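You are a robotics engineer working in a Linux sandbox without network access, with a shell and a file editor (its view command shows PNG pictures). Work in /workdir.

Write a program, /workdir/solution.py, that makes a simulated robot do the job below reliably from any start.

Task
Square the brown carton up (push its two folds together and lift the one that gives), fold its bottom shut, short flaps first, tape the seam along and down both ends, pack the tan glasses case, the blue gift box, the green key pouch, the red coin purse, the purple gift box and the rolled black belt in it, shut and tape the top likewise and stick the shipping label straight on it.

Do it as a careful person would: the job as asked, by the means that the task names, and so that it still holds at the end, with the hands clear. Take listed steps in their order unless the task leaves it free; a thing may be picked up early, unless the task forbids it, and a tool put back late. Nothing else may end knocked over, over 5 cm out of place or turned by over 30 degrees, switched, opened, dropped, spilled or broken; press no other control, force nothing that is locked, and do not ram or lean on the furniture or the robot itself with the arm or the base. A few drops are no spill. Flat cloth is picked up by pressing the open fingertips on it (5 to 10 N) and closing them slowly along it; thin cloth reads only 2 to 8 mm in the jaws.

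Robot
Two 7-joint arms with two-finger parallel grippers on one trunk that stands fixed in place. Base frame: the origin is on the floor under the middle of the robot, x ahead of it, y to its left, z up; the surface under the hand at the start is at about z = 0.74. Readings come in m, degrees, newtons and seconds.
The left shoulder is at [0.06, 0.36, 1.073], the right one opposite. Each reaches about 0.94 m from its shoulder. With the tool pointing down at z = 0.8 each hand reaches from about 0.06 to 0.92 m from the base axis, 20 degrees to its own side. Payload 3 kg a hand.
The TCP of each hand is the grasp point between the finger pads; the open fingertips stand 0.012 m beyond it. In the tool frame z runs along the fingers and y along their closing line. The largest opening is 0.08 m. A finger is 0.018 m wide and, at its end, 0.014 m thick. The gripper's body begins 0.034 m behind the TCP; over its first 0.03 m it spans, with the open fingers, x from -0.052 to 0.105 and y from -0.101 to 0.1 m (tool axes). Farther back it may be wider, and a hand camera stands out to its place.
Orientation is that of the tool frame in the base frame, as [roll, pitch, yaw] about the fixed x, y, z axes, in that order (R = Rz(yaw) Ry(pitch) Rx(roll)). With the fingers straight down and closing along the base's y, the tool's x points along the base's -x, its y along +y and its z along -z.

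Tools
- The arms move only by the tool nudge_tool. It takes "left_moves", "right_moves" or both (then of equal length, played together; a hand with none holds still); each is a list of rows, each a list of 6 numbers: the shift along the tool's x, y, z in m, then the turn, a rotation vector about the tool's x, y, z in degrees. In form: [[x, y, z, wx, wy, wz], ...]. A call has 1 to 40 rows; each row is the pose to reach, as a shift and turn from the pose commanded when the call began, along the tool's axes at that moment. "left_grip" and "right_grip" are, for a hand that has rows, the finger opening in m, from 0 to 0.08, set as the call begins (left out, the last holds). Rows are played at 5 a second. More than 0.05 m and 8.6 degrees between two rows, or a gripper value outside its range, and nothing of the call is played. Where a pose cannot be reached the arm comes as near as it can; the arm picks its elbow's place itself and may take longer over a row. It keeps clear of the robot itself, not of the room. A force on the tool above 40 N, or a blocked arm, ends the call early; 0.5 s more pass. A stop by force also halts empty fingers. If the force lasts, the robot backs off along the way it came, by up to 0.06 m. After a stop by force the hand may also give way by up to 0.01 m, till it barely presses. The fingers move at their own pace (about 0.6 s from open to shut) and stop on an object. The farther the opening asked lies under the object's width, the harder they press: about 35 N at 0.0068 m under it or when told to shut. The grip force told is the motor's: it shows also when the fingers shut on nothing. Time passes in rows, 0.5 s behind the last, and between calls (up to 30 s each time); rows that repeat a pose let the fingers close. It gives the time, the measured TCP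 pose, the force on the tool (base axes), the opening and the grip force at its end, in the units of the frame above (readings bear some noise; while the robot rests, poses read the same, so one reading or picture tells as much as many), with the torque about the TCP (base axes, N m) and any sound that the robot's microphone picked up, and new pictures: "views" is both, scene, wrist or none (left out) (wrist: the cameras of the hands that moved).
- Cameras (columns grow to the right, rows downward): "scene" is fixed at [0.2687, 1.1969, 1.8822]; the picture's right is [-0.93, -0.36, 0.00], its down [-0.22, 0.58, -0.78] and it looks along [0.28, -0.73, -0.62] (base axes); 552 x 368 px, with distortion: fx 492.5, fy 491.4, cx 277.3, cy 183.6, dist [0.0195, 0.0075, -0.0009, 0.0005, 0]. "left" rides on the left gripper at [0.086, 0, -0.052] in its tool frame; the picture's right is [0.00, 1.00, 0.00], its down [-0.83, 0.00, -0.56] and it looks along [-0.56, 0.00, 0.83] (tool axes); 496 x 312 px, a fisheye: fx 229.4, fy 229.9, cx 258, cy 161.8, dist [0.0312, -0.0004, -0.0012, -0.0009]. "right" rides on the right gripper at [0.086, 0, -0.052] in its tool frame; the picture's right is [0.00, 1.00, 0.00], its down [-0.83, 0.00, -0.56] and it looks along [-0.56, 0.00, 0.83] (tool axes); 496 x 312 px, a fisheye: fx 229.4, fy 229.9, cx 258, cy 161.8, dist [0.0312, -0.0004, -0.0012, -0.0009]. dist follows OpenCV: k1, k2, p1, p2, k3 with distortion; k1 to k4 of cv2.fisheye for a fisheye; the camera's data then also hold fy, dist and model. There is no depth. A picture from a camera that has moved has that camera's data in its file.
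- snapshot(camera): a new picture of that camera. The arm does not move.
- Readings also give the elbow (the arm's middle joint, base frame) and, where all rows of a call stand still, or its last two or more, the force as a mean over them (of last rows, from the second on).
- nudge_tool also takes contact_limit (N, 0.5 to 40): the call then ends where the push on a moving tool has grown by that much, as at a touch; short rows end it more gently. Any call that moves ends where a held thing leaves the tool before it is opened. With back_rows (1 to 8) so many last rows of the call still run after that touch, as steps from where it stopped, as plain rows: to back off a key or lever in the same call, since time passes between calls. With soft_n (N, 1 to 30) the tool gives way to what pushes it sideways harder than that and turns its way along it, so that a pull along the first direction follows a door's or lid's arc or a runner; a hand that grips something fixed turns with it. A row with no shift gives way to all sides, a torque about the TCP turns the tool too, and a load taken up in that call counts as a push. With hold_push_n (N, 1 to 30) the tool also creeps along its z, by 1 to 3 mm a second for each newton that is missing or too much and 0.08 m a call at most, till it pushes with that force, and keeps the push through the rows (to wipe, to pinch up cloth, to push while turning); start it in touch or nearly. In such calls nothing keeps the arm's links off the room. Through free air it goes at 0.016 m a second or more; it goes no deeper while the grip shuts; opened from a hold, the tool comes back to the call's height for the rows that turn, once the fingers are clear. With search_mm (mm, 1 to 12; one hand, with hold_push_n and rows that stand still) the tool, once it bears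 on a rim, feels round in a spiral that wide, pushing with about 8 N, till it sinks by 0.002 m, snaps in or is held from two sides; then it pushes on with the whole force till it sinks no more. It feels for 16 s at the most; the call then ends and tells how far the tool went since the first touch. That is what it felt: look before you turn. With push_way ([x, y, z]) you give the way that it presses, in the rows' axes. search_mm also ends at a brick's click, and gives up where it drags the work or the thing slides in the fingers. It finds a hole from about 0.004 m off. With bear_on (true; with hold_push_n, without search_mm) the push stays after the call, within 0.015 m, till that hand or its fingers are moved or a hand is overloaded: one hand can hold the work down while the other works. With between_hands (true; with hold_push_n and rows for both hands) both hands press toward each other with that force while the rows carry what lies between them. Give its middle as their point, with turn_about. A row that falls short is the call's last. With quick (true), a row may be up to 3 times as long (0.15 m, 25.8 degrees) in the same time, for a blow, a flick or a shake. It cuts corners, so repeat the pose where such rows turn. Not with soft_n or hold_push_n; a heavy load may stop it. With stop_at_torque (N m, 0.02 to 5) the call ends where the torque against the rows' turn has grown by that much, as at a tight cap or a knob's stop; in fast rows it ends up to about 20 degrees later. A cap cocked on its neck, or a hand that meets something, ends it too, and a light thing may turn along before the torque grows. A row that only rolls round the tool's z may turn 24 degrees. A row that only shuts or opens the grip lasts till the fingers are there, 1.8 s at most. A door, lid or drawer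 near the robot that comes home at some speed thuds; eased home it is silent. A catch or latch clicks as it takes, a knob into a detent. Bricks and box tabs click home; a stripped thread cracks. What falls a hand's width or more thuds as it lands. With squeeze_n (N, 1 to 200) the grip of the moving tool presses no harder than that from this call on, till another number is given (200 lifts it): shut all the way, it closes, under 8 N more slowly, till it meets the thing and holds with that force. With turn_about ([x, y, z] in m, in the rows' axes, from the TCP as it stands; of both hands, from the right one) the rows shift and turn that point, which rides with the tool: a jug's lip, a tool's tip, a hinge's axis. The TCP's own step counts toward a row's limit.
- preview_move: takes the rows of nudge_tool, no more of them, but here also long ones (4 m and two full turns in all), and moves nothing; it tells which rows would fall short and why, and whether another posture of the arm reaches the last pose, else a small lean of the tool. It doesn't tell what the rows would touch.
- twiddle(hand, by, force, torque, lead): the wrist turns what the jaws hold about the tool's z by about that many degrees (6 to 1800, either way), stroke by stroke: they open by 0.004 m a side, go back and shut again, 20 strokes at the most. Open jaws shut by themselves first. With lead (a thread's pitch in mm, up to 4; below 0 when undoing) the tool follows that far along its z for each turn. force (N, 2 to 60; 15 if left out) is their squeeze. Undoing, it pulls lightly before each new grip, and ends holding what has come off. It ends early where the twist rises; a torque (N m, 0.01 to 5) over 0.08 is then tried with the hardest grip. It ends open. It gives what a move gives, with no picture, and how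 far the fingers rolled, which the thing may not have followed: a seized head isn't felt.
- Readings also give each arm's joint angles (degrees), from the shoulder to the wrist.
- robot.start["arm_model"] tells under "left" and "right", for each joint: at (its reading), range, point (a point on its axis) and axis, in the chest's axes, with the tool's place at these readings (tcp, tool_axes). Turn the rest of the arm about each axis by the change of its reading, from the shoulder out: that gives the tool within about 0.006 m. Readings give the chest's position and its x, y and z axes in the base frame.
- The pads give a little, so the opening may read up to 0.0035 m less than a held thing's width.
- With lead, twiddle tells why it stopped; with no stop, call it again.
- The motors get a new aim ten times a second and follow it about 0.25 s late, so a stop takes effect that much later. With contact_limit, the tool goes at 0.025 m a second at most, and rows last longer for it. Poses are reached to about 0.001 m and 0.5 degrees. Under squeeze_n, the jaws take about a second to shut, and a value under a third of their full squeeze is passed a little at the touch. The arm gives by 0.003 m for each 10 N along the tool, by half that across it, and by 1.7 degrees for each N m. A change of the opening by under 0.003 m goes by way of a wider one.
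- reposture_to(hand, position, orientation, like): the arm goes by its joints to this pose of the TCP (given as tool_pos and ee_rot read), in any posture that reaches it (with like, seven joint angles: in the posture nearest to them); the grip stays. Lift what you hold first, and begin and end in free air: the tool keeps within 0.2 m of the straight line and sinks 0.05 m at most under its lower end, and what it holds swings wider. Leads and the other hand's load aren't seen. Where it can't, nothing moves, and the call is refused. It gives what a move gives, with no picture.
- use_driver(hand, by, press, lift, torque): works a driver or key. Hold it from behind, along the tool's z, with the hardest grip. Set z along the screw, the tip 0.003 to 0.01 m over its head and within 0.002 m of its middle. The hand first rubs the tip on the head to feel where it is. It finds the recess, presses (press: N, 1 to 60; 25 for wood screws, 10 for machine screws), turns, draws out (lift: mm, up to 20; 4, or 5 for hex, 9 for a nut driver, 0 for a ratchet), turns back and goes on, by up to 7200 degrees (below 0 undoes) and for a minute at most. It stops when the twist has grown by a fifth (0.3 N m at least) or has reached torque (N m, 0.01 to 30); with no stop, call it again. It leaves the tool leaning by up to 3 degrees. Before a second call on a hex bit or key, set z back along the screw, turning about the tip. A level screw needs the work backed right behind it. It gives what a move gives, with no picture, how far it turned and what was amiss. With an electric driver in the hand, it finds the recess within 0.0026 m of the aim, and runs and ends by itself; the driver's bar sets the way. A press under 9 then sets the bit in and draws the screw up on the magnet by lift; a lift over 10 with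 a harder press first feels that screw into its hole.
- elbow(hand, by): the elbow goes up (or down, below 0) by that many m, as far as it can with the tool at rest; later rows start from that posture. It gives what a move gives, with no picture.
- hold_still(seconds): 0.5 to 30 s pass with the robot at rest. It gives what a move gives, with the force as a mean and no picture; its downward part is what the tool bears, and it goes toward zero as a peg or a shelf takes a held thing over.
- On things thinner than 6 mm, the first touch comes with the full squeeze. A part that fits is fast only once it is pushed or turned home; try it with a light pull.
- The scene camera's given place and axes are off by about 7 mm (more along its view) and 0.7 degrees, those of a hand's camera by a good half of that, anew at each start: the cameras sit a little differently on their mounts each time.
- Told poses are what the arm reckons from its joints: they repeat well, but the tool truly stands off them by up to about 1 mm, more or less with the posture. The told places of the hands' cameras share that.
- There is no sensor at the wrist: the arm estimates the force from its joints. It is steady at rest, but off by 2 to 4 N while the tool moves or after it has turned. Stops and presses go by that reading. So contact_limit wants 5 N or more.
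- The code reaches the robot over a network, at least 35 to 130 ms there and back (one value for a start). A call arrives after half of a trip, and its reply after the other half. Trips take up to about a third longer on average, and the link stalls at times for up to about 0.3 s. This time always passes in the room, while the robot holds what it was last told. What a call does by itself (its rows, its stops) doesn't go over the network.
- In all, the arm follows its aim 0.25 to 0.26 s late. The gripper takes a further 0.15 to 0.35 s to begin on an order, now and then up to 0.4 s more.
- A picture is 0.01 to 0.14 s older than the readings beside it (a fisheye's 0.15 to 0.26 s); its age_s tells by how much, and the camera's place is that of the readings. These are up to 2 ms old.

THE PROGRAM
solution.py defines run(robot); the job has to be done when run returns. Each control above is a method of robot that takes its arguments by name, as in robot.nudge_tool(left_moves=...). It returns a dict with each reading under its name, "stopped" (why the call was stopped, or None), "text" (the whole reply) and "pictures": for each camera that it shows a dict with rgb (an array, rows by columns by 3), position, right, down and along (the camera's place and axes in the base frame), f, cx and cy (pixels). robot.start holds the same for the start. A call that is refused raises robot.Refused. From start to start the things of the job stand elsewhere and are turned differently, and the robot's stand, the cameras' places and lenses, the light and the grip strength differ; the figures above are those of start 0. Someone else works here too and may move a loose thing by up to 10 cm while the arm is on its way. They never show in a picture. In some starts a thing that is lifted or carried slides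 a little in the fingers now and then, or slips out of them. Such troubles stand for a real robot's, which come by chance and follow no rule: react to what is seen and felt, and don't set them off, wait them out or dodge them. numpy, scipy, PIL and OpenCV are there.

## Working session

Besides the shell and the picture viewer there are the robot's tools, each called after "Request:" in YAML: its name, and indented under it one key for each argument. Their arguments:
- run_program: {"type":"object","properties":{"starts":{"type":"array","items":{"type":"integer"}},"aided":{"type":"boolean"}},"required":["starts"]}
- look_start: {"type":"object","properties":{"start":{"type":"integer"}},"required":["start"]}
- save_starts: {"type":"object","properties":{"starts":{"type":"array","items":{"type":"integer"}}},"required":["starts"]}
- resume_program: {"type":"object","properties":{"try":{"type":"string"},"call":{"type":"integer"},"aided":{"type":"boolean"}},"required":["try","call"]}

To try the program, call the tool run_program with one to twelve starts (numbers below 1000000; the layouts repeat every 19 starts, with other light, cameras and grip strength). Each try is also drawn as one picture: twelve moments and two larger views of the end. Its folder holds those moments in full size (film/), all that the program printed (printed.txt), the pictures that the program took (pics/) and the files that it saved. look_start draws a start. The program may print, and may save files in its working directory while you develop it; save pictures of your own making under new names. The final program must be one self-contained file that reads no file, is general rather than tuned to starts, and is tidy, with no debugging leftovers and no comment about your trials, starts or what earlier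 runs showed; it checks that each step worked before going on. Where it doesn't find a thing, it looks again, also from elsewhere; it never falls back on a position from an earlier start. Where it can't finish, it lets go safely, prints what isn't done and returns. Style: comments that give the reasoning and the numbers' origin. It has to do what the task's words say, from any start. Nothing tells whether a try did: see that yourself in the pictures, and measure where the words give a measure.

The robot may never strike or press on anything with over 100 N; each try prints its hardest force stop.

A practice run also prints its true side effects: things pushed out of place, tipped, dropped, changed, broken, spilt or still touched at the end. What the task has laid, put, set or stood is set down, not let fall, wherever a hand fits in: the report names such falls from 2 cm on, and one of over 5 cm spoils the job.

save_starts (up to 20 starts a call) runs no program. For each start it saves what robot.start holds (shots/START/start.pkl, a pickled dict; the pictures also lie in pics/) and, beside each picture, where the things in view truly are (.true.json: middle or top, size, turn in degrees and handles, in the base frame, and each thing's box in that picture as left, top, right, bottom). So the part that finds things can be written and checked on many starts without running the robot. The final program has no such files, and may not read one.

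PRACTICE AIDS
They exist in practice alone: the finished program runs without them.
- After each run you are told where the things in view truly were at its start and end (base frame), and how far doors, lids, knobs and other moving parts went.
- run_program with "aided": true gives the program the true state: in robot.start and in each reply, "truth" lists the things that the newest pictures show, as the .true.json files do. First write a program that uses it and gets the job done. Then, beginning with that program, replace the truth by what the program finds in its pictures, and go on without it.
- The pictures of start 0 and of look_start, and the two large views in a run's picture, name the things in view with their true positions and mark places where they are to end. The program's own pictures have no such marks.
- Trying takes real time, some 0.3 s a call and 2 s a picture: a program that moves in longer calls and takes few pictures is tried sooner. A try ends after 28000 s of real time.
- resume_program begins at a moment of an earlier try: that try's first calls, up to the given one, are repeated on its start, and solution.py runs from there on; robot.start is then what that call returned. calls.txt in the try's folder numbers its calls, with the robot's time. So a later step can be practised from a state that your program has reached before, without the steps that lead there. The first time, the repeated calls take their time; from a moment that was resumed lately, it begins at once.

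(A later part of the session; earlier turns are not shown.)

```bash
cd /workdir; sed -n 1,356p src/h_job.py
```

```text
# ---------------------------------------------------------------------------- the job

TRIES = 5               # of one step, before the job is given up
FLAT, SQUARE = 2, 88    # the angle between the carton's walls as it comes, and as it rests when squared
TAPE_LEG = 0.044        # down the end walls: as long as can be without the two strips meeting

# (item, where along the seam it is set down, the level that it lies on, where its near side is pushed to).
# The three low items go to the ends, so that the short flaps can be bent down over them; the others
# make a stack of 86 mm in the middle, where the floor is one board lower.
PACKING = [(BLUE, 0.022, -BOARD, 0.060), (PURSE, -0.022, -BOARD, -0.066), (GREEN, -0.022, -BOARD, -0.029),
           (CASE, 0.009, -BOARD, 0), (PURPLE, 0.004, 0.028, 0), (BELT, 0.0, 0.056, 0)]


def both(frame, tool, values):
    """For each hand the path of tool(hand, value) in a frame."""
    return {hand: [frame @ tool(hand, value) for value in values] for hand in HANDS}


class Load(NamedTuple):
    """What a hand carries: where it was gripped, the opening that frees it, its corners in the tool frame."""
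    name: str
    hand: str
    taken_at: np.ndarray
    opening: float
    corners: np.ndarray


class Job(Bench):
    """The steps. Each begins with a look, so that it can be tried again after a trouble."""

    def __init__(self, robot):
        super().__init__(robot)
        self.station = None
        self.walls = FLAT           # the angle between the carton's walls; None while it is not known
        self.middle, self.short, self.long = ON_FLAPS, 0, 0
        self.load = None
        self.wedging = set()        # the items that would not slide
        self.droop = 0              # by how much the gun has turned in the fingers
        self.strip_cut = False      # a seam is taped, but the gun is not yet back
        self.lost = None            # what has left the fingers and is still to be found
        self.gun_home = None        # where the gun was gripped before it slipped, and so has to go back to

    def expect(self, place, short, long):
        """The carton now stands about here, with its upper flaps at these angles."""
        self.places[CARTON], self.short, self.long = place, short, long
        self.carton_shape, self.carton_solid = standing(self.middle, short, long)

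    def short_creases(self):
        return self.places[CARTON] @ level(0, 0, 90, self.middle + SHORT_CREASE)

    def long_creases(self):
        return self.places[CARTON] @ shift(z=self.middle + LONG_CREASE)

    def press(self, hand, poses, way, force):
        """Go on through the poses until the push back along way has grown by force; gives the last one's index."""
        self.arms.move({hand: self.arms.aim[hand]})
        free = self.arms.force(hand)
        for index, tool in enumerate(poses):
            self.arms.move({hand: tool}, step=0.002, rest=2)
            if (self.arms.force(hand) - free) @ way > force:
                return index
        raise Trouble("the hand felt nothing where it was to press")

    # ---- making room

    def look_around(self):
        views = self.survey([CARTON, GUN, LABEL, *ATTITUDES])
        self.map_table(views)
        self.find_leaflet(views)
        self.station = plan_station(self.places)

    def reserved(self):
        """The room for the open carton and for turning it."""
        return [(standing(ON_BOTTOM, SPREAD, SPREAD)[1], packing_place(self.station))] + [
            (TURNING_ROOM, between(place(self.station), self.station, 0.5)) for place in (across, packing_place)]

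    def approach(self, name, hold):
        """Come above an item and look at it; False if it is not where the plan was made for."""
        self.park(*HANDS)
        self.travel({hold.hand: self.places[name] @ hold.tool @ APPROACH}, grip=0.08)
        off = self.locate(name, self.look(hold.hand))
        if off is None:
            self.survey([name])
        return off is not None and off < 0.012 and hold.works(self.places[name], self.obstacles(name))

    def pick(self, name, hold):
        """From above the item: grip it and lift it a little."""
        hand, item, tool = hold.hand, ITEMS[name], self.places[name] @ hold.tool
        self.arms.move({hand: tool @ shift(z=-0.04)}, grip=hold.opening)
        if self.arms.move({hand: tool}, contact_limit=10):
            raise Trouble(f"the hand met something on its way to the {name}")
        width = self.arms.grip(hand, 0, squeeze=25)
        if abs(width - hold.width) > 0.005:
            self.arms.grip(hand, hold.opening)
            raise Trouble(f"the fingers shut to {width:.3f} m on the {name}")
        box = prism(rectangle(-item.length / 2, item.length / 2, -item.width / 2, item.width / 2), 0, item.height)
        self.load = Load(name, hand, tool, hold.opening, apply(inverse(hold.tool), box))
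        self.arms.move({hand: [shift(z=0.01) @ tool, UP @ tool]})

    def put_down(self, hand, tool, opening):
        """Lower the load until it touches, for it may have slid in the fingers, and let go."""
        self.arms.move({hand: tool}, step=0.01, contact_limit=7)
        self.arms.grip(hand, opening)
        self.load, self.arms.trail = None, []

    def put_back(self):
        """Return the load to where it was taken from, gently enough for the heavy tape gun."""
        _, hand, tool, opening, corners = self.load
        self.travel({hand: shift(z=0.11) @ tool}, corners, 0.025, 6)
        self.arms.move({hand: shift(z=0.012) @ tool}, step=0.012)
        self.put_down(hand, tool, opening)
        self.arms.move({hand: UP @ tool})

    def shift_item(self, name, hold, goal):
        hand, end = hold.hand, goal @ hold.tool
        if not self.approach(name, hold):
            return
        if hold.width:
            self.pick(name, hold)
            self.travel({hand: end @ APPROACH}, self.load.corners)
            self.arms.move({hand: shift(z=0.02) @ end})
            self.put_down(hand, end, hold.opening)
        else:
            start = self.places[name] @ hold.tool
            self.arms.move({hand: shift(z=0.006) @ start}, step=0.02, grip=hold.opening, rest=2)
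            self.press(hand, [shift(z=-depth) @ start for depth in np.arange(0, 0.008, 0.001)], Z, 5)
            end[2, 3] = self.arms.aim[hand][2, 3]
            self.wedging.add(name)      # unless it gets there without a stop
            if self.arms.move({hand: end}, step=0.01, contact_limit=25):
                end, goal = self.arms.aim[hand], shift(*(self.arms.aim[hand] - start)[:2, 3]) @ self.places[name]
            else:
                self.wedging.remove(name)
        self.places[name] = goal
        self.arms.move({hand: end @ APPROACH}, rest=2)
        self.arms.grip(hand, 0.08)
        if name in ATTITUDES and self.locate(name, self.look(hand)) is None:
            self.survey([name])

    def find_fallen(self, name):
        """Find an item that has slipped from the fingers, and lay it flat if it stands on a narrow face."""
        for _ in range(4):
            for attitude in ATTITUDES[name]:
                self.places.pop(attitude, None)
            for views in self.overview():
                found = {attitude: self.find(attitude, views) for attitude in ATTITUDES[name]}
                attitude = max(found, key=lambda key: found[key][0])
                support, place = found[attitude]
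                if support > CLEAR:
                    break
            if support < FOUND:
                raise Trouble(f"the {name} is not seen on the table")
            self.places[attitude] = place
            if attitude == name:
                return
            self.shift_item(attitude, *plan_toppling(attitude, place, self.obstacles(attitude)))
        raise Trouble(f"the {name} does not lie flat")

    def free_item(self, name, reserved, is_free):
        """Move the item, and neighbours that are in its way, until is_free(); False if that fails."""
        for _ in range(7):
            if is_free():
                return True
            plan = plan_next_shift(name, self.places, self.obstacles, reserved, self.bare, self.wedging)
            if plan is None:
                return False
            self.shift_item(*plan)
        return is_free()

    def clear(self, rooms):
        """Move all items out of these rooms."""
        for name in ITEMS:
            if name in self.places and not self.free_item(
                    name, self.reserved() + rooms, lambda: gap(SOLIDS[name], self.places[name], rooms) > 0.004):
                raise Trouble(f"the {name} is in the way and cannot be moved")

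    def make_room(self):
        """Slide the flat carton to where the fingers fit beside both of its folds."""
        way = plan_drag(self.places)
        self.clear([(SQUARING_ROOM, way[-1]), (TURNING_ROOM, self.station)] + [(FLAT_SOLID, place) for place in way])
        planned_from = self.places[CARTON]
        self.watch_carton()
        start = self.places[CARTON]
        if apart(start, planned_from)[0] > 0.01:
            raise Trouble("the carton has been moved")
        self.travel({hand: start @ pressing_flat(hand, -0.06) for hand in HANDS})
        # 2.5 mm into the card give about 6 N a hand; the pads hold on it better than it does on the table.
        self.arms.land({hand: start @ pressing_flat(hand, 0.0025) for hand in HANDS})
        self.arms.move({hand: [place @ pressing_flat(hand, 0.0025) for place in way] for hand in HANDS})
        self.arms.move(both(way[-1], pressing_flat, [-0.06]))
        self.places[CARTON] = way[-1]
        self.watch_carton()
        if np.dot(apart(self.places[CARTON], way[-1]), (1, 0.002)) > 0.016:
            raise Trouble("the carton did not slide along")
        # What lies behind or beside the station can be reached more easily now than past the open carton.
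        for name in ATTITUDES:
            if abs(self.places[name][1, 3] - self.station[1, 3]) < 0.3:
                self.free_item(name, self.reserved() + [(SQUARING_ROOM, self.places[CARTON])], lambda: packing_hold(
                    name, self.places[name], self.obstacles(name)[:-1] + self.reserved()[:1]))

    # ---- erecting the carton

    def square_up(self):
        self.watch_carton()
        flat, arms = self.places[CARTON], self.arms

        def at_folds(*stages):      # a stage is the walls' angle and how far each hand aims into its fold
            return {"left": [flat @ pushing_left_fold(*stage) for stage in stages],
                    "right": [flat @ lifting_right_fold(*stage) for stage in stages]}

        first = max(self.walls - 2, FLAT)       # aimed low, the fingertip does not miss a half-open fold
        self.travel({hand: UP @ path[0] for hand, path in at_folds((first, -0.009)).items()}, grip=0.08)
        arms.grip("left", 0.04)
        arms.move(at_folds((first, -0.009)), step=0.02)
        free = self.squeeze()
        arms.move(at_folds((first, 0.004)), step=0.005)
        if first == FLAT:
            # The arms give 1 mm for each newton. Once it is lifted a little, the right fold gives at 10 to 20 N.
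            arms.move(at_folds((8, 0.004), (8, 0.015)), step=0.005, rest=3)
            arms.move(at_folds((14, 0.01), (20, 0.007), (25, 0.006), (30, 0.005)), step=0.008, rest=2)
            if not 2 < self.squeeze() - free < 19:      # still flat, it would be 13 mm wider and take 25 N
                arms.move(at_folds((FLAT, 0.004), (FLAT, -0.009)), step=0.008)
                arms.trail = []
                raise Trouble("the carton's fold did not give")
            first = 30
        arms.trail, self.walls = [], None       # from here the way out leads up, not back under the folds
        self.carton_shape, self.carton_solid = lying(SQUARE)
        arms.move(at_folds(*[(angle, np.interp(angle, [30, 60], [0.005, 0.002]))
                             for angle in sweep(first + 2, SQUARE, 2.5)]))
        self.set_walls(flat)
        self.see_walls()
        if self.walls < SQUARE - 6:
            raise Trouble(f"the carton's walls sprang back to {self.walls} degrees")

    def set_walls(self, place):
        """A crease keeps two thirds of its bend, so the walls go on to nearly their limit of 135 degrees."""
        arms, depths = self.arms, np.arange(0.004, 0.0095, 0.001)
        arms.move({"right": place @ bending_walls(90, 0.003)}, step=0.003)
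        # Once the left hand is gone, only friction under the fingertip and on the table holds the walls up.
        depth = depths[self.press("right", [place @ bending_walls(90, depth) for depth in depths], Z, 4)]
        arms.move({"left": [shift(0, 0.02, 0.06) @ arms.aim["left"], shift(0, 0.18, 0.22) @ arms.aim["left"]]})
        arms.move({"right": [place @ bending_walls(angle, np.interp(angle, [100, 120], [depth, 0.003]))
                             for angle in sweep(90, 131, 3)]})
        arms.wait(55)
        arms.move({"right": [place @ bending_walls(angle, 0.001) for angle in sweep(128, SQUARE, 3)]})
        arms.move({"right": shift(z=0.05) @ arms.aim["right"]}, step=0.01)

    def see_walls(self):
        """See that the walls stand square, or else at which angle their outline fits best."""
        self.travel({hand: self.places[CARTON] @ tool for hand, tool in self.over_carton().items()}, grip=0.08)
        views, walls = self.look(*HANDS), SQUARE
        if self.locate(CARTON, views) is None:
            found = {}
            for angle in range(10, 100, 2):
                self.carton_shape = tube_shape(angle)
                found[angle] = self.find(CARTON, views, self.places[CARTON])
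            walls = max(found, key=lambda angle: found[angle][0])
        self.walls, (self.carton_shape, self.carton_solid) = walls, lying(walls)

    def stand_up(self):
        """Clamp the tube by its short walls and stand it on its top flaps at the station."""
        self.watch_carton()
        start, end = self.places[CARTON] @ shift(z=FLANK), level(*across(self.station)[:2, 3], 0, TABLE + ON_FLAPS)

        def clamp(hand, room):      # high on the walls and rolled, to keep the gripper above the gun
            return clamping(hand, END + room, 0.05, -55)

        self.travel({hand: start @ clamp(hand, 0.03) for hand in HANDS}, grip=0.035)
        self.clamp(both(start, clamp, [-0.0035]))
        height = TABLE + np.hypot(FLAP_END, FLANK) + 0.008
        turning = [pose(np.r_[between(start, end, s)[:2, 3], height], between(start, end, s)[:3, :3] @ rot(Y, 90 * s))
                   for s in np.linspace(0, 1, 14)]
        end = end @ pose(rotation=rot(Y, 90))
        self.arms.move({hand: [frame @ clamp(hand, -0.0035) for frame in turning + [shift(z=0.008) @ end]]
                        for hand in HANDS}, step=0.02)
        self.arms.move(both(end, clamp, [-0.0035]), step=0.004)
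        self.arms.move(both(end, clamp, [0.035]), step=0.01)
        self.expect(across(self.station), 0, 0)

    def squeeze(self):
        """The force with which the hands are pushed apart."""
        return (self.arms.force("left") - self.arms.force("right"))[1] / 2

    def clamp(self, paths):
        """Close both hands on the carton and make sure that it is between them."""
        free = self.squeeze()
        self.arms.move(paths, step=0.01, rest=2)
        if self.squeeze() - free < 2.5:
            raise Trouble("the carton is not between the hands")

    def fold_short_flaps(self, angle, seconds):
        """Bend the short flaps so far and so long that they stay level, else the long ones jam on them.

        A flap that is held for t seconds keeps about 0.52 + 0.028 ln t of its bend.
        """
        self.watch_carton()
        creases, first = self.short_creases(), self.short - 15
        self.travel({hand: UP @ creases @ folding_short(hand, first) for hand in HANDS}, grip=0.08)
        self.arms.move(both(creases, folding_short, sweep(first, 90, 8)), step=0.02)
        self.arms.move(both(creases, folding_short, sweep(90, angle, 5)), contact_limit=20)
        self.arms.wait(seconds)
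        self.arms.move(both(creases, folding_short, sweep(angle - 10, 40, 10)))
        self.expect(self.places[CARTON], None, self.long)

    def turn_carton(self, hand, on_flap_at, angle, goal):
        """Take a flap, at this angle, between the fingers and slide the carton to the goal."""
        self.watch_carton()
        start = self.places[CARTON]
        self.park(OTHER[hand])
        self.travel({hand: start @ on_flap_at(angle) @ shift(z=-0.06)}, grip=0.05)
        self.arms.move({hand: start @ on_flap_at(angle)})
        if not 0.001 < self.arms.grip(hand, 0, squeeze=15) < 0.007:
            raise Trouble("the fingers missed the flap")
        self.arms.move({hand: [start @ on_flap_at(a) for a in sweep(angle, 0, 8)]
                        + [between(start, goal, s) @ on_flap_at(0) for s in np.linspace(0, 1, 16)]})
        self.arms.grip(hand, 0.05)
        self.arms.move({hand: UP @ self.arms.aim[hand]})
        self.places[CARTON] = goal

    def turn_for_taping(self):
        def near_long_flap(angle):
            crease = pose((0, BOARD / 2 - FLANK, self.middle + LONG_CREASE), rot(X, -angle))
            return crease @ pose((0, 0, FLAP - 0.013), rot(Z, 180) @ DOWN)

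        self.turn_carton("right", near_long_flap, self.long, self.station)
        self.expect(self.station, None, (self.long, 0.4 * self.long))       # the held flap springs partly back

    def fold_long_flaps(self):
        """Fold both; they spring back to about 48 degrees, and the left hand then holds them shut."""
        self.watch_carton()
        creases = self.long_creases()
        self.travel({hand: UP @ creases @ folding_long(hand, -48) for hand in HANDS}, grip=0.08)
        self.arms.move(both(creases, folding_long, sweep(-48, 0, 12)), step=0.02)
        if self.arms.move(both(creases, folding_long, sweep(0, 88, 5)), contact_limit=22):
            raise Trouble("the long flaps jam")
        self.arms.wait(10)
        self.arms.move(both(creases, folding_long, sweep(80, 20, 10)))
        self.expect(self.places[CARTON], None, 50)

    # ---- taping

    def fetch_gun(self):
        self.visit(GUN, {"right": pose((0, 0, 0.22), DOWN)}, grip=0.08)
        tool = self.places[GUN] @ GUN_GRIP
        self.arms.move({"right": shift(z=0.04) @ tool}, grip=0.045)
        if self.arms.move({"right": tool}, contact_limit=10):
            raise Trouble("the hand met something on its way to the tape gun")
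        # A push on the roller pries the jaws open, unless a finger is braced against the roll.
        # That is about 3 mm away; to be sure of it the fingers slide on, and push the gun along.
        self.arms.grip("right", GUN_HANDLE_WIDTH + 0.002)
        self.arms.move({"right": tool @ shift(-0.012)}, step=0.003)
        if abs(self.arms.grip("right", 0) - GUN_HANDLE_WIDTH) > 0.004:
            self.arms.grip("right", 0.045)
            raise Trouble("the fingers missed the tape gun's handle")
        home = tool @ shift(-0.003) if self.gun_home is None else self.gun_home
        self.load, self.gun_home = Load(GUN, "right", home, 0.045, GUN_LOAD), None
```

```bash
cd /workdir; sed -n 412,760p src/h_job.py
```

```text
    def tape_seam(self):
        # Round both edges the roller stays clear of the card, where it would catch; the tape wraps by itself.
        self.roll((ON_WALL, 0, 1), (END + 0.011, 0.008, 1), (END + 0.005, 0.016, 1),
                  (END - 0.004, 0.02, 1), (END - 0.014, 0.021, 0))
        heights = np.arange(0.018, 0.002, -0.001)
        z = heights[self.press("right", [self.gun_at(END - 0.014, height, 0) for height in heights], Z, 5)]
        self.roll((0.04, z, 0), step=0.008)
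        self.expect(self.places[CARTON], None, None)
        self.change_hold()
        self.arms.sounds = ""
        # The arm cannot fold up enough to keep the gun upright, so it leans more and more.
        self.roll((-0.05, z, -20), (-0.08, z, -35), (-0.112, z - 0.002, -50), (-0.12, z - 0.002, -55), step=0.01)
        if "rip" not in self.arms.sounds:
            raise Trouble("no tape came off the roll along the seam")
        self.roll((-END - 0.004, z, -55), (-END - 0.012, 0.008, -60), (-ON_WALL - 0.006, -0.01, -70),
                  (-ON_WALL - 0.006, -0.023, -78), step=0.006)

    def tape_near_wall(self):
        arms, top = self.arms, self.long_creases()
        arms.sounds = ""
        depths = np.arange(-0.002, 0.02, 0.002) - ON_WALL
        touch = depths[self.press("right", [self.gun_at(x, -0.023, -78) for x in depths], -top[:3, 0], 4.5)]
        for x in touch + np.arange(0.001, 0.008, 0.002):
            self.roll((x, -0.023, -78))
            if "rip" in arms.sounds:
                break
        self.roll((x + 0.001, -TAPE_LEG, -78))
        # Standing the gun up on its roller brings the blade to the tape, at about 40 degrees.
        self.roll(*[(x, -TAPE_LEG, lean) for lean in sweep(-78, -46, 4)], step=0.02)
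        for depth, lean in product((0, 0.003, 0.006), (-42, -38)):
            self.roll((x + depth, -TAPE_LEG, lean), step=0.008)
            if "snap" in arms.sounds:
                break
        self.roll((-ON_WALL - 0.05, -TAPE_LEG, lean), step=0.012)
        arms.move({"right": shift(0, -0.2, 0.05) @ top @ taping(-ON_WALL - 0.06, -0.05, -20)})
        arms.move({"left": UP @ arms.aim["left"]})
        if "rip" not in arms.sounds or "snap" not in arms.sounds:
            raise Trouble("the tape was not heard to take on the near wall and to be cut")

    def change_hold(self):
        """The left hand leaves the seam to the gun and holds the carton from the side."""
        top = self.long_creases()
        self.arms.move({"left": [shift(z=0.04) @ top @ HOLD_ASTRIDE, top @ shift(0, 0.17, 0.06) @ HOLD_ASTRIDE,
                                 top @ shift(-0.03, 0.08, 0.05) @ HOLD_ASIDE, top @ shift(z=0.02) @ HOLD_ASIDE]})
        self.arms.land({"left": top @ HOLD_ASIDE})

    def seal(self):
        """One strip: up the far wall, along the seam toward the robot, and down the near wall."""
        if not self.strip_cut:
            self.bring_to_station()
            self.park("right")
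            self.travel({"left": shift(z=0.11) @ self.long_creases() @ HOLD_ASTRIDE}, grip=0.08)
            self.arms.land({"left": self.long_creases() @ HOLD_ASTRIDE})
            self.fetch_gun()
            self.raise_gun()
            self.tape_far_wall()
            self.tape_seam()
            self.tape_near_wall()
            self.strip_cut = True
        if self.gun_home is not None:       # the gun has slipped on its way back
            self.fetch_gun()
        if self.load:
            self.put_back()
        self.strip_cut = False
        for where, contrast in self.tape_contrasts().items():
            if contrast < 0.1:
                raise Trouble(f"no tape is seen on the {where}")

    def tape_contrasts(self):
        """By how much the strip's log red/blue exceeds that of the card beside it; tape gives about 0.5."""
        self.watch_carton()
        top = self.long_creases()
        hand = "left" if top[1, 3] > 0.025 else "right"     # the one that is nearer to the far wall
        self.park(OTHER[hand])
        self.travel({hand: top @ level(END, 0, -130 * SIDE[hand], 0) @ pose((-0.05, 0, 0.05), rot(Y, 15) @ DOWN)})
        far, = self.look(hand)
        self.travel({hand: top @ pose((-END - 0.05, 0, 0.1), DOWN)})
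        near, = self.look(hand)
        self.park(hand)

        def contrast(view, start, end):
            middle, *sides = (np.mean(view.tones_along(top @ shift(y=y), start, end) @ (1, -1, 0)) for y in (0, -0.05, 0.05))
            return middle - np.mean(sides)

        return {"far wall": contrast(far, (END, 0, -0.015), (END, 0, -0.035)),
                "seam's far half": contrast(near, (0.02, 0, BOARD / 2), (0.1, 0, BOARD / 2)),
                "seam's near half": contrast(near, (-0.02, 0, BOARD / 2), (-0.11, 0, BOARD / 2)),
                "near wall": contrast(near, (-END, 0, -0.015), (-END, 0, -0.035))}

    # ---- turning it over and opening the top

    def turn_over(self):
        """Clamp the long walls and roll the carton end over end."""
        self.watch_carton()
        start = self.places[CARTON] @ shift(z=ON_FLAPS)
        goal = level(0.665, self.station[1, 3], -5)
        high, end = shift(z=0.07) @ start, goal @ shift(z=ON_BOTTOM + 0.001)

        def below(hand, room):      # fingers pointing a little up, so that the camera clears the flaps
            return clamping(hand, FLANK + room, -0.01, -180, -12)

        self.park(*HANDS)
        self.travel({hand: start @ below(hand, 0.03) for hand in HANDS}, grip=0.07)
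        self.clamp(both(start, below, [-0.004]))
        self.arms.move({hand: [high @ clamping(hand, FLANK - 0.004, 0.01 * cos(roll), roll) for roll in sweep(-180, 0, 6)]
                        + [between(high, shift(z=0.08) @ end, s) @ clamping(hand, FLANK - 0.004, 0.01, 0, 30 * s)
                           for s in np.linspace(0.2, 1, 5)] + [shift(z=0.008) @ end @ clamping_low(hand, -0.004)]
                        for hand in HANDS}, step=0.02)
        self.arms.move(both(end, clamping_low, [-0.004]), step=0.004)
        self.arms.move(both(end, clamping_low, [0.022]), step=0.01)
        self.middle = ON_BOTTOM
        self.expect(goal, 0, 0)

    def spread(self, creases, tool, opening):
        self.travel({hand: UP @ creases @ tool(hand, -9) for hand in HANDS}, grip=opening)
        self.arms.move(both(creases, tool, sweep(-9, 70, 10)))
        self.arms.move(both(creases, tool, sweep(70, 10, 10)))
        self.arms.move({hand: UP @ self.arms.aim[hand] for hand in HANDS})

    def spread_long_flaps(self):
        """Upright flaps would be in the wrist's way when the hand reaches down to the floor."""
        self.park(*HANDS)
        self.watch_carton()
        self.spread(self.long_creases(), spreading_long, 0.08)
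        self.expect(self.places[CARTON], 0, SPREAD)

    def turn_for_packing(self):
        def near_short_flap(_):
            return pose((BOARD / 2 - END, 0, ON_BOTTOM + SHORT_CREASE + FLAP - 0.013), rot(Z, -90) @ DOWN)

        self.turn_carton("left", near_short_flap, 0, packing_place(self.station))

    def spread_short_flaps(self):
        self.watch_carton()
        self.spread(self.short_creases(), spreading_short, 0.06)
        self.expect(self.places[CARTON], SPREAD, SPREAD)

    # ---- packing

    def floor(self):
        return self.places[CARTON] @ level(0, 0, 90, FLOOR)

    def pack(self, name, y, level_, push_to):
        """Set the item down at y, level_ above the floor, and push it on until its near side is at push_to."""
        item = ITEMS[name]

        def hold_now():
            return packing_hold(name, self.places[name], self.obstacles(name))

        for _ in range(4):
            if not self.free_item(name, self.obstacles()[-1:], hold_now):
                raise Trouble(f"the fingers cannot get at the {name}")
            hold = hold_now()
            if self.approach(name, hold):
                break
        else:
            raise Trouble(f"the {name} is not seen clearly")
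        hand, way = hold.hand, np.sign(push_to)
        self.pick(name, hold)
        self.travel({hand: self.floor() @ inside(0, 0.26)}, self.load.corners)
        if self.locate(CARTON, self.look(hand)) is None:
            raise Trouble("the carton is not seen under the hand")
        # The gripper is nearly as long as the carton; tilting it takes the fingers farther toward an end.
        # The stack's first item comes down on the roomy side too, so that no finger lands on a neighbour.
        floor, side = self.floor(), way or int(level_ < 0)

        def over(y, tilt, room):
            return floor @ inside(y, level_ + room + item.grip_height * cos(tilt) + item.width / 2 * abs(sin(tilt)), tilt)

        self.arms.move({hand: [floor @ inside(0, 0.23), floor @ inside(0, 0.14),
                               floor @ inside(0.022 * side, 0.11, 12 * side), over(0.022 * side, 12 * side, 0.02)]}, step=0.03)
        self.put_down(hand, [over(0.022 * side, 12 * side, 0.006), over(y, 12 * way, 0.006), over(y, 12 * way, 0)],
                      item.width + 0.007)
        del self.places[name]
        self.arms.move({hand: floor @ inside(y, max(level_, 0) + item.height + 0.028, 12 * way)})
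        if way:
            self.push_along(hand, floor, item, way, abs(push_to))
        self.arms.move({hand: [shift(z=0.04) @ self.arms.aim[hand], floor @ inside(0, 0.15), floor @ inside(0, 0.26)]}, rest=2)
        self.arms.settle(hand)
        if self.seen_inside(item, hand, level_ + item.height) < 0.2:
            self.lost = name
            raise Trouble(f"the {name} is not seen in the carton")

    def seen_inside(self, item, hand, height):
        """How much of the item's colours shows in the carton at this height, as a share of its top."""
        cells = list(product(sweep(-WIDTH / 2, WIDTH / 2, 0.004), sweep(-LENGTH / 2, LENGTH / 2, 0.004), [height]))
        share = self.look(hand)[0].share(item.shape.colours, apply(self.floor(), cells))
        return share * LENGTH * WIDTH / (item.length * item.width)

    def push_along(self, hand, floor, item, way, distance):
        """Shut fingers go down beside the item; as they open, the back of one pushes it toward the end."""
        height, behind = item.height, -way * max(0.026, item.width / 2)
        self.arms.move({hand: [floor @ inside(0, height + 0.028), floor @ inside(behind, height + 0.028, -15 * way)]}, grip=0)
        self.arms.move({hand: floor @ inside(behind, height + 0.002, -15 * way)}, contact_limit=8)
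        upright = floor @ inside(-way * FINGER_THICKNESS, height - 0.002)
        self.arms.move({hand: upright}, step=0.005, turn=3)
        opening = min(0.08, 2 * distance)
        end = floor @ inside(way * (distance - FINGER_THICKNESS - opening / 2), height - 0.002)
        self.arms.move({hand: [upright] * 3 + [end]}, step=0.005, grip=opening)

    # ---- labelling

    def label_site(self):
        """As the leaflet on the table shows it: lengthwise, in the middle of one long flap."""
        return self.long_creases() @ shift(0, -FLANK / 2, BOARD / 2)

    def peel_label(self):
        self.watch_carton()
        self.park("right")
        self.visit(LABEL, {"left": pose((-0.03, 0, 0.24), rot(Y, -10) @ rot(Z, -90) @ DOWN)}, grip=0.08)
        label, (tool, opening) = self.places[LABEL] @ shift(z=FEEDER_HEIGHT), pinching_tab(0)
        self.arms.move({"left": [label @ shift(-0.02, 0, z) @ tool for z in (0.06, -0.003)]}, grip=opening)
        self.arms.move({"left": label @ shift(z=-0.002) @ tool}, step=0.005, rest=2)
        for tool, opening in map(pinching_tab, (20, 38, TAB_PITCH)):
            self.arms.move({"left": label @ tool}, step=0.003, grip=opening, rest=4, squeeze_n=15)
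        self.arms.move({"left": label @ shift(-0.024, 0, 0.018) @ tool}, step=0.002)
        self.arms.move({"left": label @ shift(-0.03, 0, 0.11) @ tool}, step=0.02, rest=2)
        far_end = np.linspace((0.05, 0.01, 0), (0.05, 0.03, 0), 20)
        if self.look("left")[0].share(["white"], apply(label, far_end)) > 0.5:
            raise Trouble("the label stayed on its feeder")

    def lay_label(self):
        arms = self.arms
        if arms.opening("left") > 0.01:     # they were opened after a trouble; the label hangs on by its glue
            arms.grip("left", 0, squeeze=15)
        for x, z in ((0, 0.2), (-0.06, 0.26), (0.06, 0.24)):
            watching = self.label_site() @ pose((x, -0.19, z), rot(Z, 90) @ DOWN)
            self.travel({"left": self.label_site() @ laying_label(65, 0.09), "right": watching}, LABEL_LOAD)
            if self.locate(CARTON, self.look(*HANDS)) is not None:
                break
        else:
            raise Trouble("the carton is not seen under the label")
        site = self.label_site()
        arms.move({"left": [site @ laying_label(65, room) for room in (0.04, 0.01)]})
        arms.move({"left": [site @ laying_label(angle, 0.001) for angle in sweep(65, 0, 5)]}, step=0.008)
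        # The glue holds on the lower finger too, so the right hand keeps the label down while it is drawn off.
        way_in = [site @ shift(0.03, -0.03) @ holding_label(0.06), site @ holding_label(0.008)]
        arms.move({"right": way_in}, grip=0.01)
        self.press("right", [site @ holding_label(-depth) for depth in np.arange(0, 0.01, 0.0015)], Z, 7)
        arms.grip("left", 0.012)
        arms.move({"left": arms.aim["left"] @ shift(z=-0.03)}, step=0.004)
        arms.move({"right": way_in[::-1] + [watching]})

    def press_label(self):
        """Press each third on, near its sides and in its middle; 6 mm beyond the touch give about 12 N."""
        site = self.label_site()
        self.park("left")
        self.travel({"right": site @ at((TAB, 0, 0.05), DOWN)})
        for opening, x in product((0.04, 0.004), (TAB, 0, -TAB)):
            above, pressed = (site @ at((x, 0, z), DOWN) for z in (0.01, -0.006))
            self.arms.move({"right": above}, grip=opening, rest=4)
            self.arms.move({"right": [pressed] * 5 + [above]}, step=0.002)
            self.arms.settle("right")
        self.check_label()

    def check_label(self):
        self.watch_carton()
        expected = self.label_site() @ shift(z=-FEEDER_HEIGHT)
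        (seen,), (support,) = fit(self.look(*HANDS), [(LABEL_SHAPE, expected)], (12, 5, 2))
        if support < FOUND or apart(seen, expected)[1] > 5:
            raise Trouble("the label is not seen lying straight on the carton")

    # ---- the whole

    def steps(self):
        return [("look over the table", self.look_around),
                ("make room round the carton", self.make_room),
                ("square the carton up", self.square_up),
                ("stand it bottom up", self.stand_up),
                ("fold the short bottom flaps", partial(self.fold_short_flaps, 156, 20)),
                ("turn the bottom's seam to the robot", self.turn_for_taping),
                ("fold the long bottom flaps", self.fold_long_flaps),
                ("tape the bottom", self.seal),
                ("turn the carton over", self.turn_over),
                ("spread the long top flaps", self.spread_long_flaps),
                ("turn the carton for packing", self.turn_for_packing),
                ("spread the short top flaps", self.spread_short_flaps),
                *[(f"pack the {entry[0]}", partial(self.pack, *entry)) for entry in PACKING],
                ("fold the short top flaps", partial(self.fold_short_flaps, 149, 120)),
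                ("turn the top's seam to the robot", self.turn_for_taping),
                ("fold the long top flaps", self.fold_long_flaps),
                ("tape the top", self.seal),
                ("peel the label off its feeder", self.peel_label),
                ("lay the label on the top", self.lay_label),
                ("press the label on", self.press_label),
                ("take the hands away", partial(self.park, *HANDS))]

    def withdraw(self, trouble):
        """Get the hands out of the work, and empty."""
        arms = self.arms
        if not self.load:
            arms.retrace()
        elif isinstance(trouble, Slipped):
            if self.load.name == GUN:
                self.gun_home = self.load.taken_at
            self.lost, self.load, arms.trail = self.load.name, None, []
        else:
            if self.load.name == GUN and arms.aim["right"][2, 2] > -0.3:
                # The raised gun comes off the card, then leaves to the right and stands up about its roller.
                off = shift(z=0.008) @ arms.aim["right"] @ shift(0.012, 0.02)
                aside = at(apply(off, ROLLER) + (-0.03, -0.2, 0), taping(0, 0, -10)[:3, :3], ROLLER)
                with suppress(Trouble):
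                    arms.move({"right": [off, aside]}, step=0.012)
            self.put_back()
        self.park(*HANDS)

    def take_stock(self):
        """Find what has left the fingers, and see where the trouble has left the carton."""
        if self.lost in ITEMS:
            self.find_fallen(self.lost)
        elif self.lost:
            self.places.pop(self.lost, None)
            self.survey([self.lost])
        self.lost = None
        if self.walls is None:
            self.see_walls()
        if CARTON in self.places:
            self.watch_carton()

    def do(self):
        steps, troubles, setbacks = self.steps(), [], (Trouble, self.arms.robot.Refused)
        while steps and len(troubles) < TRIES:
            text, step = steps[0]
            try:
                if troubles:
                    self.withdraw(troubles[-1])
                    self.take_stock()
                step()
                steps, troubles = steps[1:], []
            except setbacks as trouble:
                print(f"Trying to {text}: {trouble}.")
                troubles.append(trouble)
        if troubles:
            with suppress(*setbacks):
                self.withdraw(troubles[-1])
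        print("Not done: " + "; ".join(text for text, _ in steps) if steps else "Done.")


def run(robot):
    Job(robot).do()
```

```bash
cd /workdir; cat src/d_arms.py src/g_bench.py
```

```text
# ---------------------------------------------------------------------------- the arms

# The arm as robot.start["arm_model"] gives it, with all joints at zero. The elbow's lower limit
# is raised to 30 degrees, since the arm is fully stretched at 27.
JOINT_LIMITS = np.array([[-164, 164], [-99, 99], [-164, 164], [30, 174],
                         [-164, 164], [-33, 179], [-209, 119]], float)
SPARE = np.array([3, 3, 3, 3, 5, 6, 8])     # plans keep this far from the limits
LINKS = np.array([[0, 0, 0], [0, 0, 0], [0, 0, 0], [0.0825, 0, 0.316],
                  [-0.0825, 0, 0.384], [0, 0, 0], [-0.088, 0, 0]])
WRIST_TO_TCP = 0.207
ARM_RADIUS = 0.058
SHOULDER = {hand: np.array([0.06, 0.36 * SIDE[hand], 1.073]) for hand in HANDS}
# Each hand rests ahead of its shoulder, above the tallest the carton ever stands (0.272 m).
PARK = {hand: pose((0.56, 0.38 * SIDE[hand], 1.08), DOWN) for hand in HANDS}
PARK_JOINTS = np.array([0, -8, 0, 127, 0, 62, 0], float)


def forward(hand, joints):
    """The tool's pose, and the place and axis of each joint."""
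    place, rotation, places, axes = SHOULDER[hand], np.eye(3), [], []
    for index, angle in enumerate(np.radians(joints)):
        place = place + rotation @ LINKS[index]
        axis = Y if index % 2 else -SIDE[hand] * Z
        places.append(place)
        axes.append(rotation @ axis)
        rotation = rotation @ cv2.Rodrigues(axis * angle)[0]
    return pose(place + WRIST_TO_TCP * rotation[:, 2], rotation), np.array(places), np.array(axes)


def follow(hand, joints, path):
    """The joints along a path, by least joint motion as the robot does it; None if out of reach."""
    postures = []
    for goal in subdivide([forward(hand, joints)[0]] + list(path), 0.04, 8):
        for _ in range(15):
            tool, places, axes = forward(hand, joints)
            miss = np.r_[goal[:3, 3] - tool[:3, 3], 0.3 * turn_vector(goal[:3, :3] @ tool[:3, :3].T)]
            if abs(miss).max() < 3e-4:
                break
            jacobian = np.vstack([np.cross(axes, tool[:3, 3] - places).T, 0.3 * axes.T])
            change = jacobian.T @ np.linalg.solve(jacobian @ jacobian.T + 1e-4 * np.eye(6), miss)
            joints = np.clip(joints + np.degrees(change), JOINT_LIMITS[:, 0] + SPARE, JOINT_LIMITS[:, 1] - SPARE)
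        else:
            return None
        postures.append(joints)
    return postures


def subdivide(path, step, turn):
    """The poses after the first one, with more put in so that none is farther than step and turn."""
    poses = []
    for a, b in zip(path, path[1:]):
        count = steps_needed(a, b, step, turn)
        poses += [between(a, b, (i + 1) / count) for i in range(count)]
    return poses


def lean_and_twist(hand, tool, wrist_turn):
    """A tool's rotation as a twist about the vertical from DOWN, followed by a lean.

    Of the twists that differ by full turns, it is the one that suits this turn of the wrist's joints.
    """
    axis = np.cross(-Z, tool[:3, 2])
    lean = axis / (np.linalg.norm(axis) + 1e-12) * np.arccos(np.clip(-tool[2, 2], -1, 1))
    upright = cv2.Rodrigues(-lean)[0] @ tool[:3, :3] @ DOWN
    ahead = tool[:3, 3] - SHOULDER[hand]
    expected = np.degrees(np.arctan2(ahead[1], ahead[0])) + SIDE[hand] * wrist_turn
    return lean, expected + wrap(np.degrees(np.arctan2(upright[1, 0], upright[0, 0])) - expected)


def swing(hand, joints, start, goal, count=8):
    """A straight way to the goal on which the wrist turns round the side that its range allows."""
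    lean0, twist0 = lean_and_twist(hand, start, joints[6] + 0.8 * joints[4])
    lean1, twist1 = lean_and_twist(hand, goal, JOINT_LIMITS[6].mean())
    return [pose(start[:3, 3] * (1 - s) + goal[:3, 3] * s,
                 cv2.Rodrigues(lean0 * (1 - s) + lean1 * s)[0] @ rot(Z, twist0 * (1 - s) + twist1 * s) @ DOWN)
            for s in np.linspace(0, 1, count + 1)[1:]]


def from_park(hand, path):
    """The joints along a path that is begun from the resting pose; None if out of reach."""
    arrival = follow(hand, PARK_JOINTS, swing(hand, PARK_JOINTS, PARK[hand], path[0]))
    return arrival and follow(hand, arrival[-1], path)


def hand_points(opening):
    """Points on the gripper's surface in the tool frame, measured in pictures of the other hand."""
    half = opening / 2
    fingers = [(x, side * y, z) for side in (1, -1) for x in (-FINGER_HALF_WIDTH, 0, FINGER_HALF_WIDTH)
               for y, z in ((half, TIP), (half + FINGER_THICKNESS, TIP), (half, -0.004),
                            (half + FINGER_THICKNESS, -0.004), (half + 0.025, -0.020))]
    body = product((-0.02, 0.02), np.linspace(-0.1, 0.1, 13), (-0.034, -0.1))
    housing = product((-0.053,), (-0.025, 0, 0.025), (-0.045, -0.08))
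    camera = [(x, y, z) for y in (-0.016, 0.016) for x, z in ((0.06, -0.05), (0.105, -0.047), (0.115, -0.064))]
    wrist = [(x, y, -0.13) for x, y in disc(0, 0, 0.044)[::2]]
    return np.array([*fingers, *body, *housing, *camera, *wrist])


def arm_points(hand, joints):
    """Middles of balls of ARM_RADIUS that fill the wrist and the near half of the forearm.

    The forearm holds the wrist from one side, and so bulges toward the robot's middle.
    """
    _, places, axes = forward(hand, joints)
    return np.array([places[6]] + [places[5] + share * (places[3] - places[5]) - SIDE[hand] * bulge * axes[5]
                                   for share, bulge in ((0, 0), (0, 0.075), (0.2, 0.055), (0.4, 0.045), (0.55, 0))])


class Slipped(Trouble):
    """What a hand held has left its fingers."""


class OutOfReach(Trouble):
    """An arm did not get to a pose."""


class Arms:
    """Moves the hands to poses in the base frame, and keeps the newest readings."""

    def __init__(self, robot):
        self.robot, self.reply = robot, robot.start
        self.aim = {hand: self.tool(hand) for hand in HANDS}
        self.sounds = ""        # what was heard since this was last emptied
        self.trail = []         # the rows since the hands were last in free air, with the fingers' openings

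    def tool(self, hand):
        turn = Rotation.from_euler("xyz", self.reply[f"{hand}_ee_rot"], degrees=True)
        return pose(self.reply[f"{hand}_tool_pos"], turn.as_matrix())

    def joints(self, hand):
        return np.array(self.reply[f"{hand}_joint angles"], float)

    def force(self, hand):
        return np.array(self.reply.get(f"{hand}_mean force", self.reply[f"{hand}_wrist_force"]), float)

    def opening(self, hand):
        return self.reply[f"{hand}_grip_width"]

    def move(self, paths, step=0.04, turn=7, grip=None, rest=0, **options):
        """Take each hand through its poses, the hands in step; rest is a count of still rows at the end.

        Gives True if a contact_limit ended the move. Any other stop raises Trouble.
        """
        paths = {hand: [self.aim[hand]] + (path if isinstance(path, list) else [path])
                 for hand, path in paths.items()}
        rows = []
        for index in range(max(map(len, paths.values())) - 1):
            legs = {hand: (path + [path[-1]] * (index + 1))[index:index + 2] for hand, path in paths.items()}
            count = max(steps_needed(a, b, step, turn) for a, b in legs.values())
            rows += [{hand: between(a, b, (i + 1) / count) for hand, (a, b) in legs.items()} for i in range(count)]
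        rows += rows[-1:] * rest
        if grip is not None:
            options.update({f"{hand}_grip": float(grip) for hand in paths})
        return any(self.play(rows[first:first + 40], options) for first in range(0, len(rows), 40))

    def land(self, goals):
        """Straight to poses that bear on something; the last 8 mm go slowly, as a quick touch peaks above 40 N."""
        paths = {}
        for hand, goal in goals.items():
            length = max(apart(self.aim[hand], goal)[0], 0.008)
            paths[hand] = [between(goal, self.aim[hand], left / length) for left in sweep(0.008, 0, 0.002)]
        self.move(paths, step=0.015)

    def play(self, rows, options):
        """One call of nudge_tool, whose rows count from the pose that was last commanded."""
        moves = {}
        for hand in rows[0]:
            steps = [inverse(self.aim[hand]) @ row[hand] for row in rows]
            moves[f"{hand}_moves"] = [np.r_[s[:3, 3], np.degrees(turn_vector(s[:3, :3]))].tolist() for s in steps]
        before = {hand: self.aim[hand] for hand in rows[0]}
        openings = {f"{hand}_grip": min(self.opening(hand), 0.08) for hand in before if f"{hand}_grip" in options}
        self.reply = self.robot.nudge_tool(**moves, **options)
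        self.sounds += str(self.reply.get("heard") or "")
        stopped, short = self.reply["stopped"], "out of reach" in self.reply["text"]
        for hand in rows[0]:
            self.aim[hand] = self.tool(hand) if stopped or short else rows[-1][hand]
        came_to = np.argmin([sum(np.dot(apart(row[hand], self.aim[hand]), (1, 0.002)) for hand in row) for row in rows])
        self.trail.append(([before] + rows[:came_to], openings))
        if stopped and "left the tool" in stopped:
            raise Slipped("the load slipped out of the fingers")
        if short:
            raise OutOfReach("a hand could not reach its pose")
        if stopped and "changed by as much" not in stopped:
            raise Trouble(f"a move was stopped: {stopped}")
        return bool(stopped)

    def retrace(self):
        """Go back the way the hands came, which is known to be free."""
        for rows, openings in self.trail[::-1]:
            with suppress(Trouble):
                self.move({hand: [row[hand] for row in rows[::-1]] for hand in rows[0]}, **openings)
        self.trail = []

    def grip(self, hand, opening, squeeze=200):
        """Set the fingers and wait for them; gives the opening that they come to."""
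        self.move({hand: self.aim[hand]}, grip=opening, squeeze_n=squeeze)
        return self.opening(hand)

    def wait(self, seconds):
        for part in np.diff(sweep(0, seconds, 30)):
            self.reply = self.robot.hold_still(seconds=float(part))

    def settle(self, hand):
        """In free air a hand is where it is aimed; this clears what a stop under load left unsure."""
        self.aim[hand], self.trail = self.tool(hand), []

    def straighten(self, hand):
        """Bring an arm by its joints to the resting posture, which all plans begin with."""
        if abs(self.joints(hand) - PARK_JOINTS).max() > 12:
            self.reply = self.robot.reposture_to(hand=hand, position=PARK[hand][:3, 3].tolist(),
                                                 orientation=[180, 0, 180], like=PARK_JOINTS.tolist())
            self.settle(hand)


# ---------------------------------------------------------------------------- looking and travelling

def viewpoint(x, y, yaw, z=1.08):
    return pose((x, y, z), rot(Z, yaw) @ rot(Y, -8) @ DOWN)


# Pairs of poses for the left and the right hand. The first three cover the table, and with their
# different turns they calibrate the cameras; the others serve if something is not found.
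SURVEY = [(viewpoint(0.55, 0.50, 0), viewpoint(0.55, -0.06, 0)),
          (viewpoint(0.55, 0.14, 0), viewpoint(0.55, -0.42, 0)),
          (viewpoint(0.72, 0.33, -100), viewpoint(0.72, -0.24, 100)),
          (viewpoint(0.68, 0.30, 60, 1.12), viewpoint(0.68, -0.20, -60, 1.12)),
          (viewpoint(0.72, 0.58, -45, 1.12), viewpoint(0.72, -0.48, 45, 1.12))]
SHAPES = {GUN: GUN_SHAPE, LABEL: LABEL_SHAPE, **{name: item.shape for name, item in ITEMS.items()}}
# The share of its outline that must meet an edge: a thing in plain view has 0.8 to 1, a wrong match about 0.4.
FOUND, CLEAR = 0.55, 0.75
MOVED_AT_MOST = 0.13        # someone else may move a thing by 0.1 m


def yaw_of(place):
    return np.degrees(np.arctan2(place[1, 0], place[0, 0]))


class Bench:
    """Knows where the things on the table are, and takes the hands past them."""

    def __init__(self, robot):
        self.arms = Arms(robot)
        self.mounts = {hand: np.zeros(6) for hand in HANDS}
        self.places = {}
        self.carton_shape, self.carton_solid = FLAT_SHAPE, FLAT_SOLID
        self.bare, self.leaflet = None, []

    def shape(self, name):
        return self.carton_shape if name == CARTON else SHAPES[name]

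    def obstacles(self, *absent):
        carton = [(self.carton_solid, self.places[CARTON])] if CARTON in self.places else []
        return self.leaflet + things(self.places, [name for name in SOLIDS if name not in absent]) + carton

    def route(self, hand, goal, load):
        """Up, across and down, as low as the things allow, so that a load has not far to fall."""
        start, points = self.arms.aim[hand], np.vstack([hand_points(0.08), *load])
        for height in np.arange(0.82, 1.3, 0.03):
            ends = [shift(z=max(0, height - tool[2, 3])) @ tool for tool in (start, goal)]
            way = [ends[0]] + swing(hand, self.arms.joints(hand), *ends)
            passed = swept(subdivide(way, 0.02, 10), points)
            if passed[:, 2].min() > TABLE + 0.015 and clearance(passed, self.obstacles()) > 0.018:
                break
        return way + [goal]

    def travel(self, goals, load=(), step=0.048, turn=8.4, **options):
        """Through free air to these poses; load holds points of what is carried, in the tool frame."""
        def go():       # two still rows at the end, since pictures are up to 0.26 s old
            routes = {hand: self.route(hand, goal, load) for hand, goal in goals.items()}
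            self.arms.move(routes, step, turn, rest=2, **options)

        try:
            go()
        except OutOfReach:      # an arm is wound up from its last work
            for hand in goals:
                self.arms.straighten(hand)
            go()
        for hand in goals:
            self.arms.settle(hand)

    def park(self, *hands):
        away = {hand: PARK[hand] for hand in hands if np.dot(apart(self.arms.aim[hand], PARK[hand]), (100, 1)) > 3}
        if away:
            self.travel(away, grip=0.08)
        for hand in hands:
            self.arms.straighten(hand)

    def look(self, *hands):
        return [View(self.arms.robot.snapshot(camera=hand)["pictures"][hand], hand,
                     self.arms.tool(hand), self.arms.opening(hand), self.mounts) for hand in hands]

    def find(self, name, views, near=None):
        """(support, pose) of the best match for a thing, anywhere or near a pose; support 0 if there is none."""
        if name in ITEMS:
            yaws = [0] if ITEMS[name].round else np.arange(-90, 90, 15)
        elif near is not None:
            yaws = yaw_of(near) + np.arange(-36, 37, 6)
        else:
            yaws = np.arange(-180, 180, 8) if name == GUN else np.arange(-90, 90, 5)
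        allowed = near is None or np.hypot(MAP_X[:, None] - near[0, 3], MAP_Y - near[1, 3]) < MOVED_AT_MOST
        best, tried = (0, None), []
        for score, coarse in search(views, self.shape(name), yaws, allowed, name in ITEMS):
            if score > 0.25 and best[0] < CLEAR and all(np.dot(apart(coarse, other), (1, 0.001)) > 0.025 for other in tried):
                tried.append(coarse)
                (place,), (support,) = fit(views, [(self.shape(name), coarse)], (16, 8, 4, 2) if name == CARTON else (8, 4, 2))
                best = max(best, (support, place), key=lambda option: option[0])
        return best

    def overview(self):
        """Ever more views of the whole table."""
        views = []
        for count, poses in enumerate(SURVEY, 1):
            self.travel(dict(zip(HANDS, poses)), grip=0.08)
            views += self.look(*HANDS)
            if count >= 3:
                yield views

    def survey(self, names):
        """Look over the whole table for these things, from more places until all are seen clearly."""
        for views in self.overview():
            found = {name: self.find(name, views, None if name in ITEMS else self.places.get(name)) for name in names}
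            if not self.places:     # the first look, before which the cameras' mounts are not known
                seen = {name: (self.shape(name), place) for name, (support, place) in found.items() if support}
                if seen:
                    fit(views, seen.values(), (12, 5, 2), calibrate=True)
                found = {name: self.find(name, views) for name in names}
            if all(support > CLEAR for support, _ in found.values()):
                break
        missing = [name for name in names if found[name][0] < FOUND]
        if missing:
            raise Trouble("not seen on the table: " + ", ".join(missing))
        self.places.update({name: place for name, (_, place) in found.items()})
        return views

    def map_table(self, views):
        """An item may be put where the table is seen, or only hidden by one of the known things."""
        covered = np.zeros((len(MAP_X), len(MAP_Y)), np.uint8)
        for solid, place in self.obstacles():
            cv2.fillConvexPoly(covered, cv2.convexHull(np.column_stack(cells(apply(place, solid.rim))[::-1])), 1)
        beside, behind = (cv2.dilate(covered, np.ones((size, size))) > 0 for size in (5, 21))
        seen = patches((colour_map(views, ["table"])[0] > 0.5) | beside)
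        table = seen == seen[cells(self.places[CARTON][:3, 3])]     # the floor has nearly the same colour
        rows, columns = np.flatnonzero(table.sum(1) > 150), np.flatnonzero(table.sum(0) > 40)
        top = np.zeros_like(table)
        top[rows[0] + 3:, columns[0] + 5:columns[-1] - 5] = True    # 12 to 20 mm off the edges
        self.bare = top & ((seen > 0) | behind)
        self.bare[rows[0]:] |= beside[rows[0]:]

    def find_leaflet(self, views):
        """Of all that lies along the back of the table only the leaflet is tall. It is the one wide white thing."""
        white = patches((colour_map(views, ["white", "grey"])[0] > 0.5) & ~self.bare & (MAP_X > 0.88)[:, None])
        for rows, columns in (np.nonzero(white == patch) for patch in set(white[-1]) - {0}):
            if np.ptp(MAP_Y[columns]) > 0.33:
                self.leaflet = [tent_card(np.column_stack([MAP_X[rows], MAP_Y[columns], np.full(len(rows), TABLE)]))]

    def locate(self, name, views):
        """Update a thing's place from close views. Gives how far it was off, or None if it is not seen."""
        known, shape = self.places[name], self.shape(name)
        (place,), (support,) = fit(views, [(shape, known)], (12, 5, 2))
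        if support < CLEAR:
            support, place = max((support, place), self.find(name, views, known), key=lambda option: option[0])
        if support < FOUND:
            return None
        if name in ITEMS and ITEMS[name].round:
            place[:3, :3] = known[:3, :3]
        self.places[name] = place
        return np.dot(apart(place, known), (1, 0.001))

    def visit(self, name, viewpoints, **options):
        """Look at a thing from poses that are given in its frame, until they see it where it is thought to be."""
        for _ in range(4):
            self.travel({hand: self.places[name] @ tool for hand, tool in viewpoints.items()}, **options)
            off = self.locate(name, self.look(*viewpoints))
            if off is None:
                self.survey([name])
            elif off < 0.04:
                return
        raise Trouble(f"the {name} is not seen clearly")

    def over_carton(self):
        """Both hands look down on the carton from its two sides, so that all its outline is in view."""
        height = max(0.30, (self.carton_solid.centres + self.carton_solid.halves)[:, 2].max() + 0.14)
        square = inverse(self.places[CARTON]) @ level(*self.places[CARTON][:2, 3], 0)
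        return {hand: square @ pose((-0.03, 0.19 * SIDE[hand], height), rot(Z, -80 * SIDE[hand]) @ DOWN)
                for hand in HANDS}

    def watch_carton(self):
        self.visit(CARTON, self.over_carton(), grip=0.08)
```

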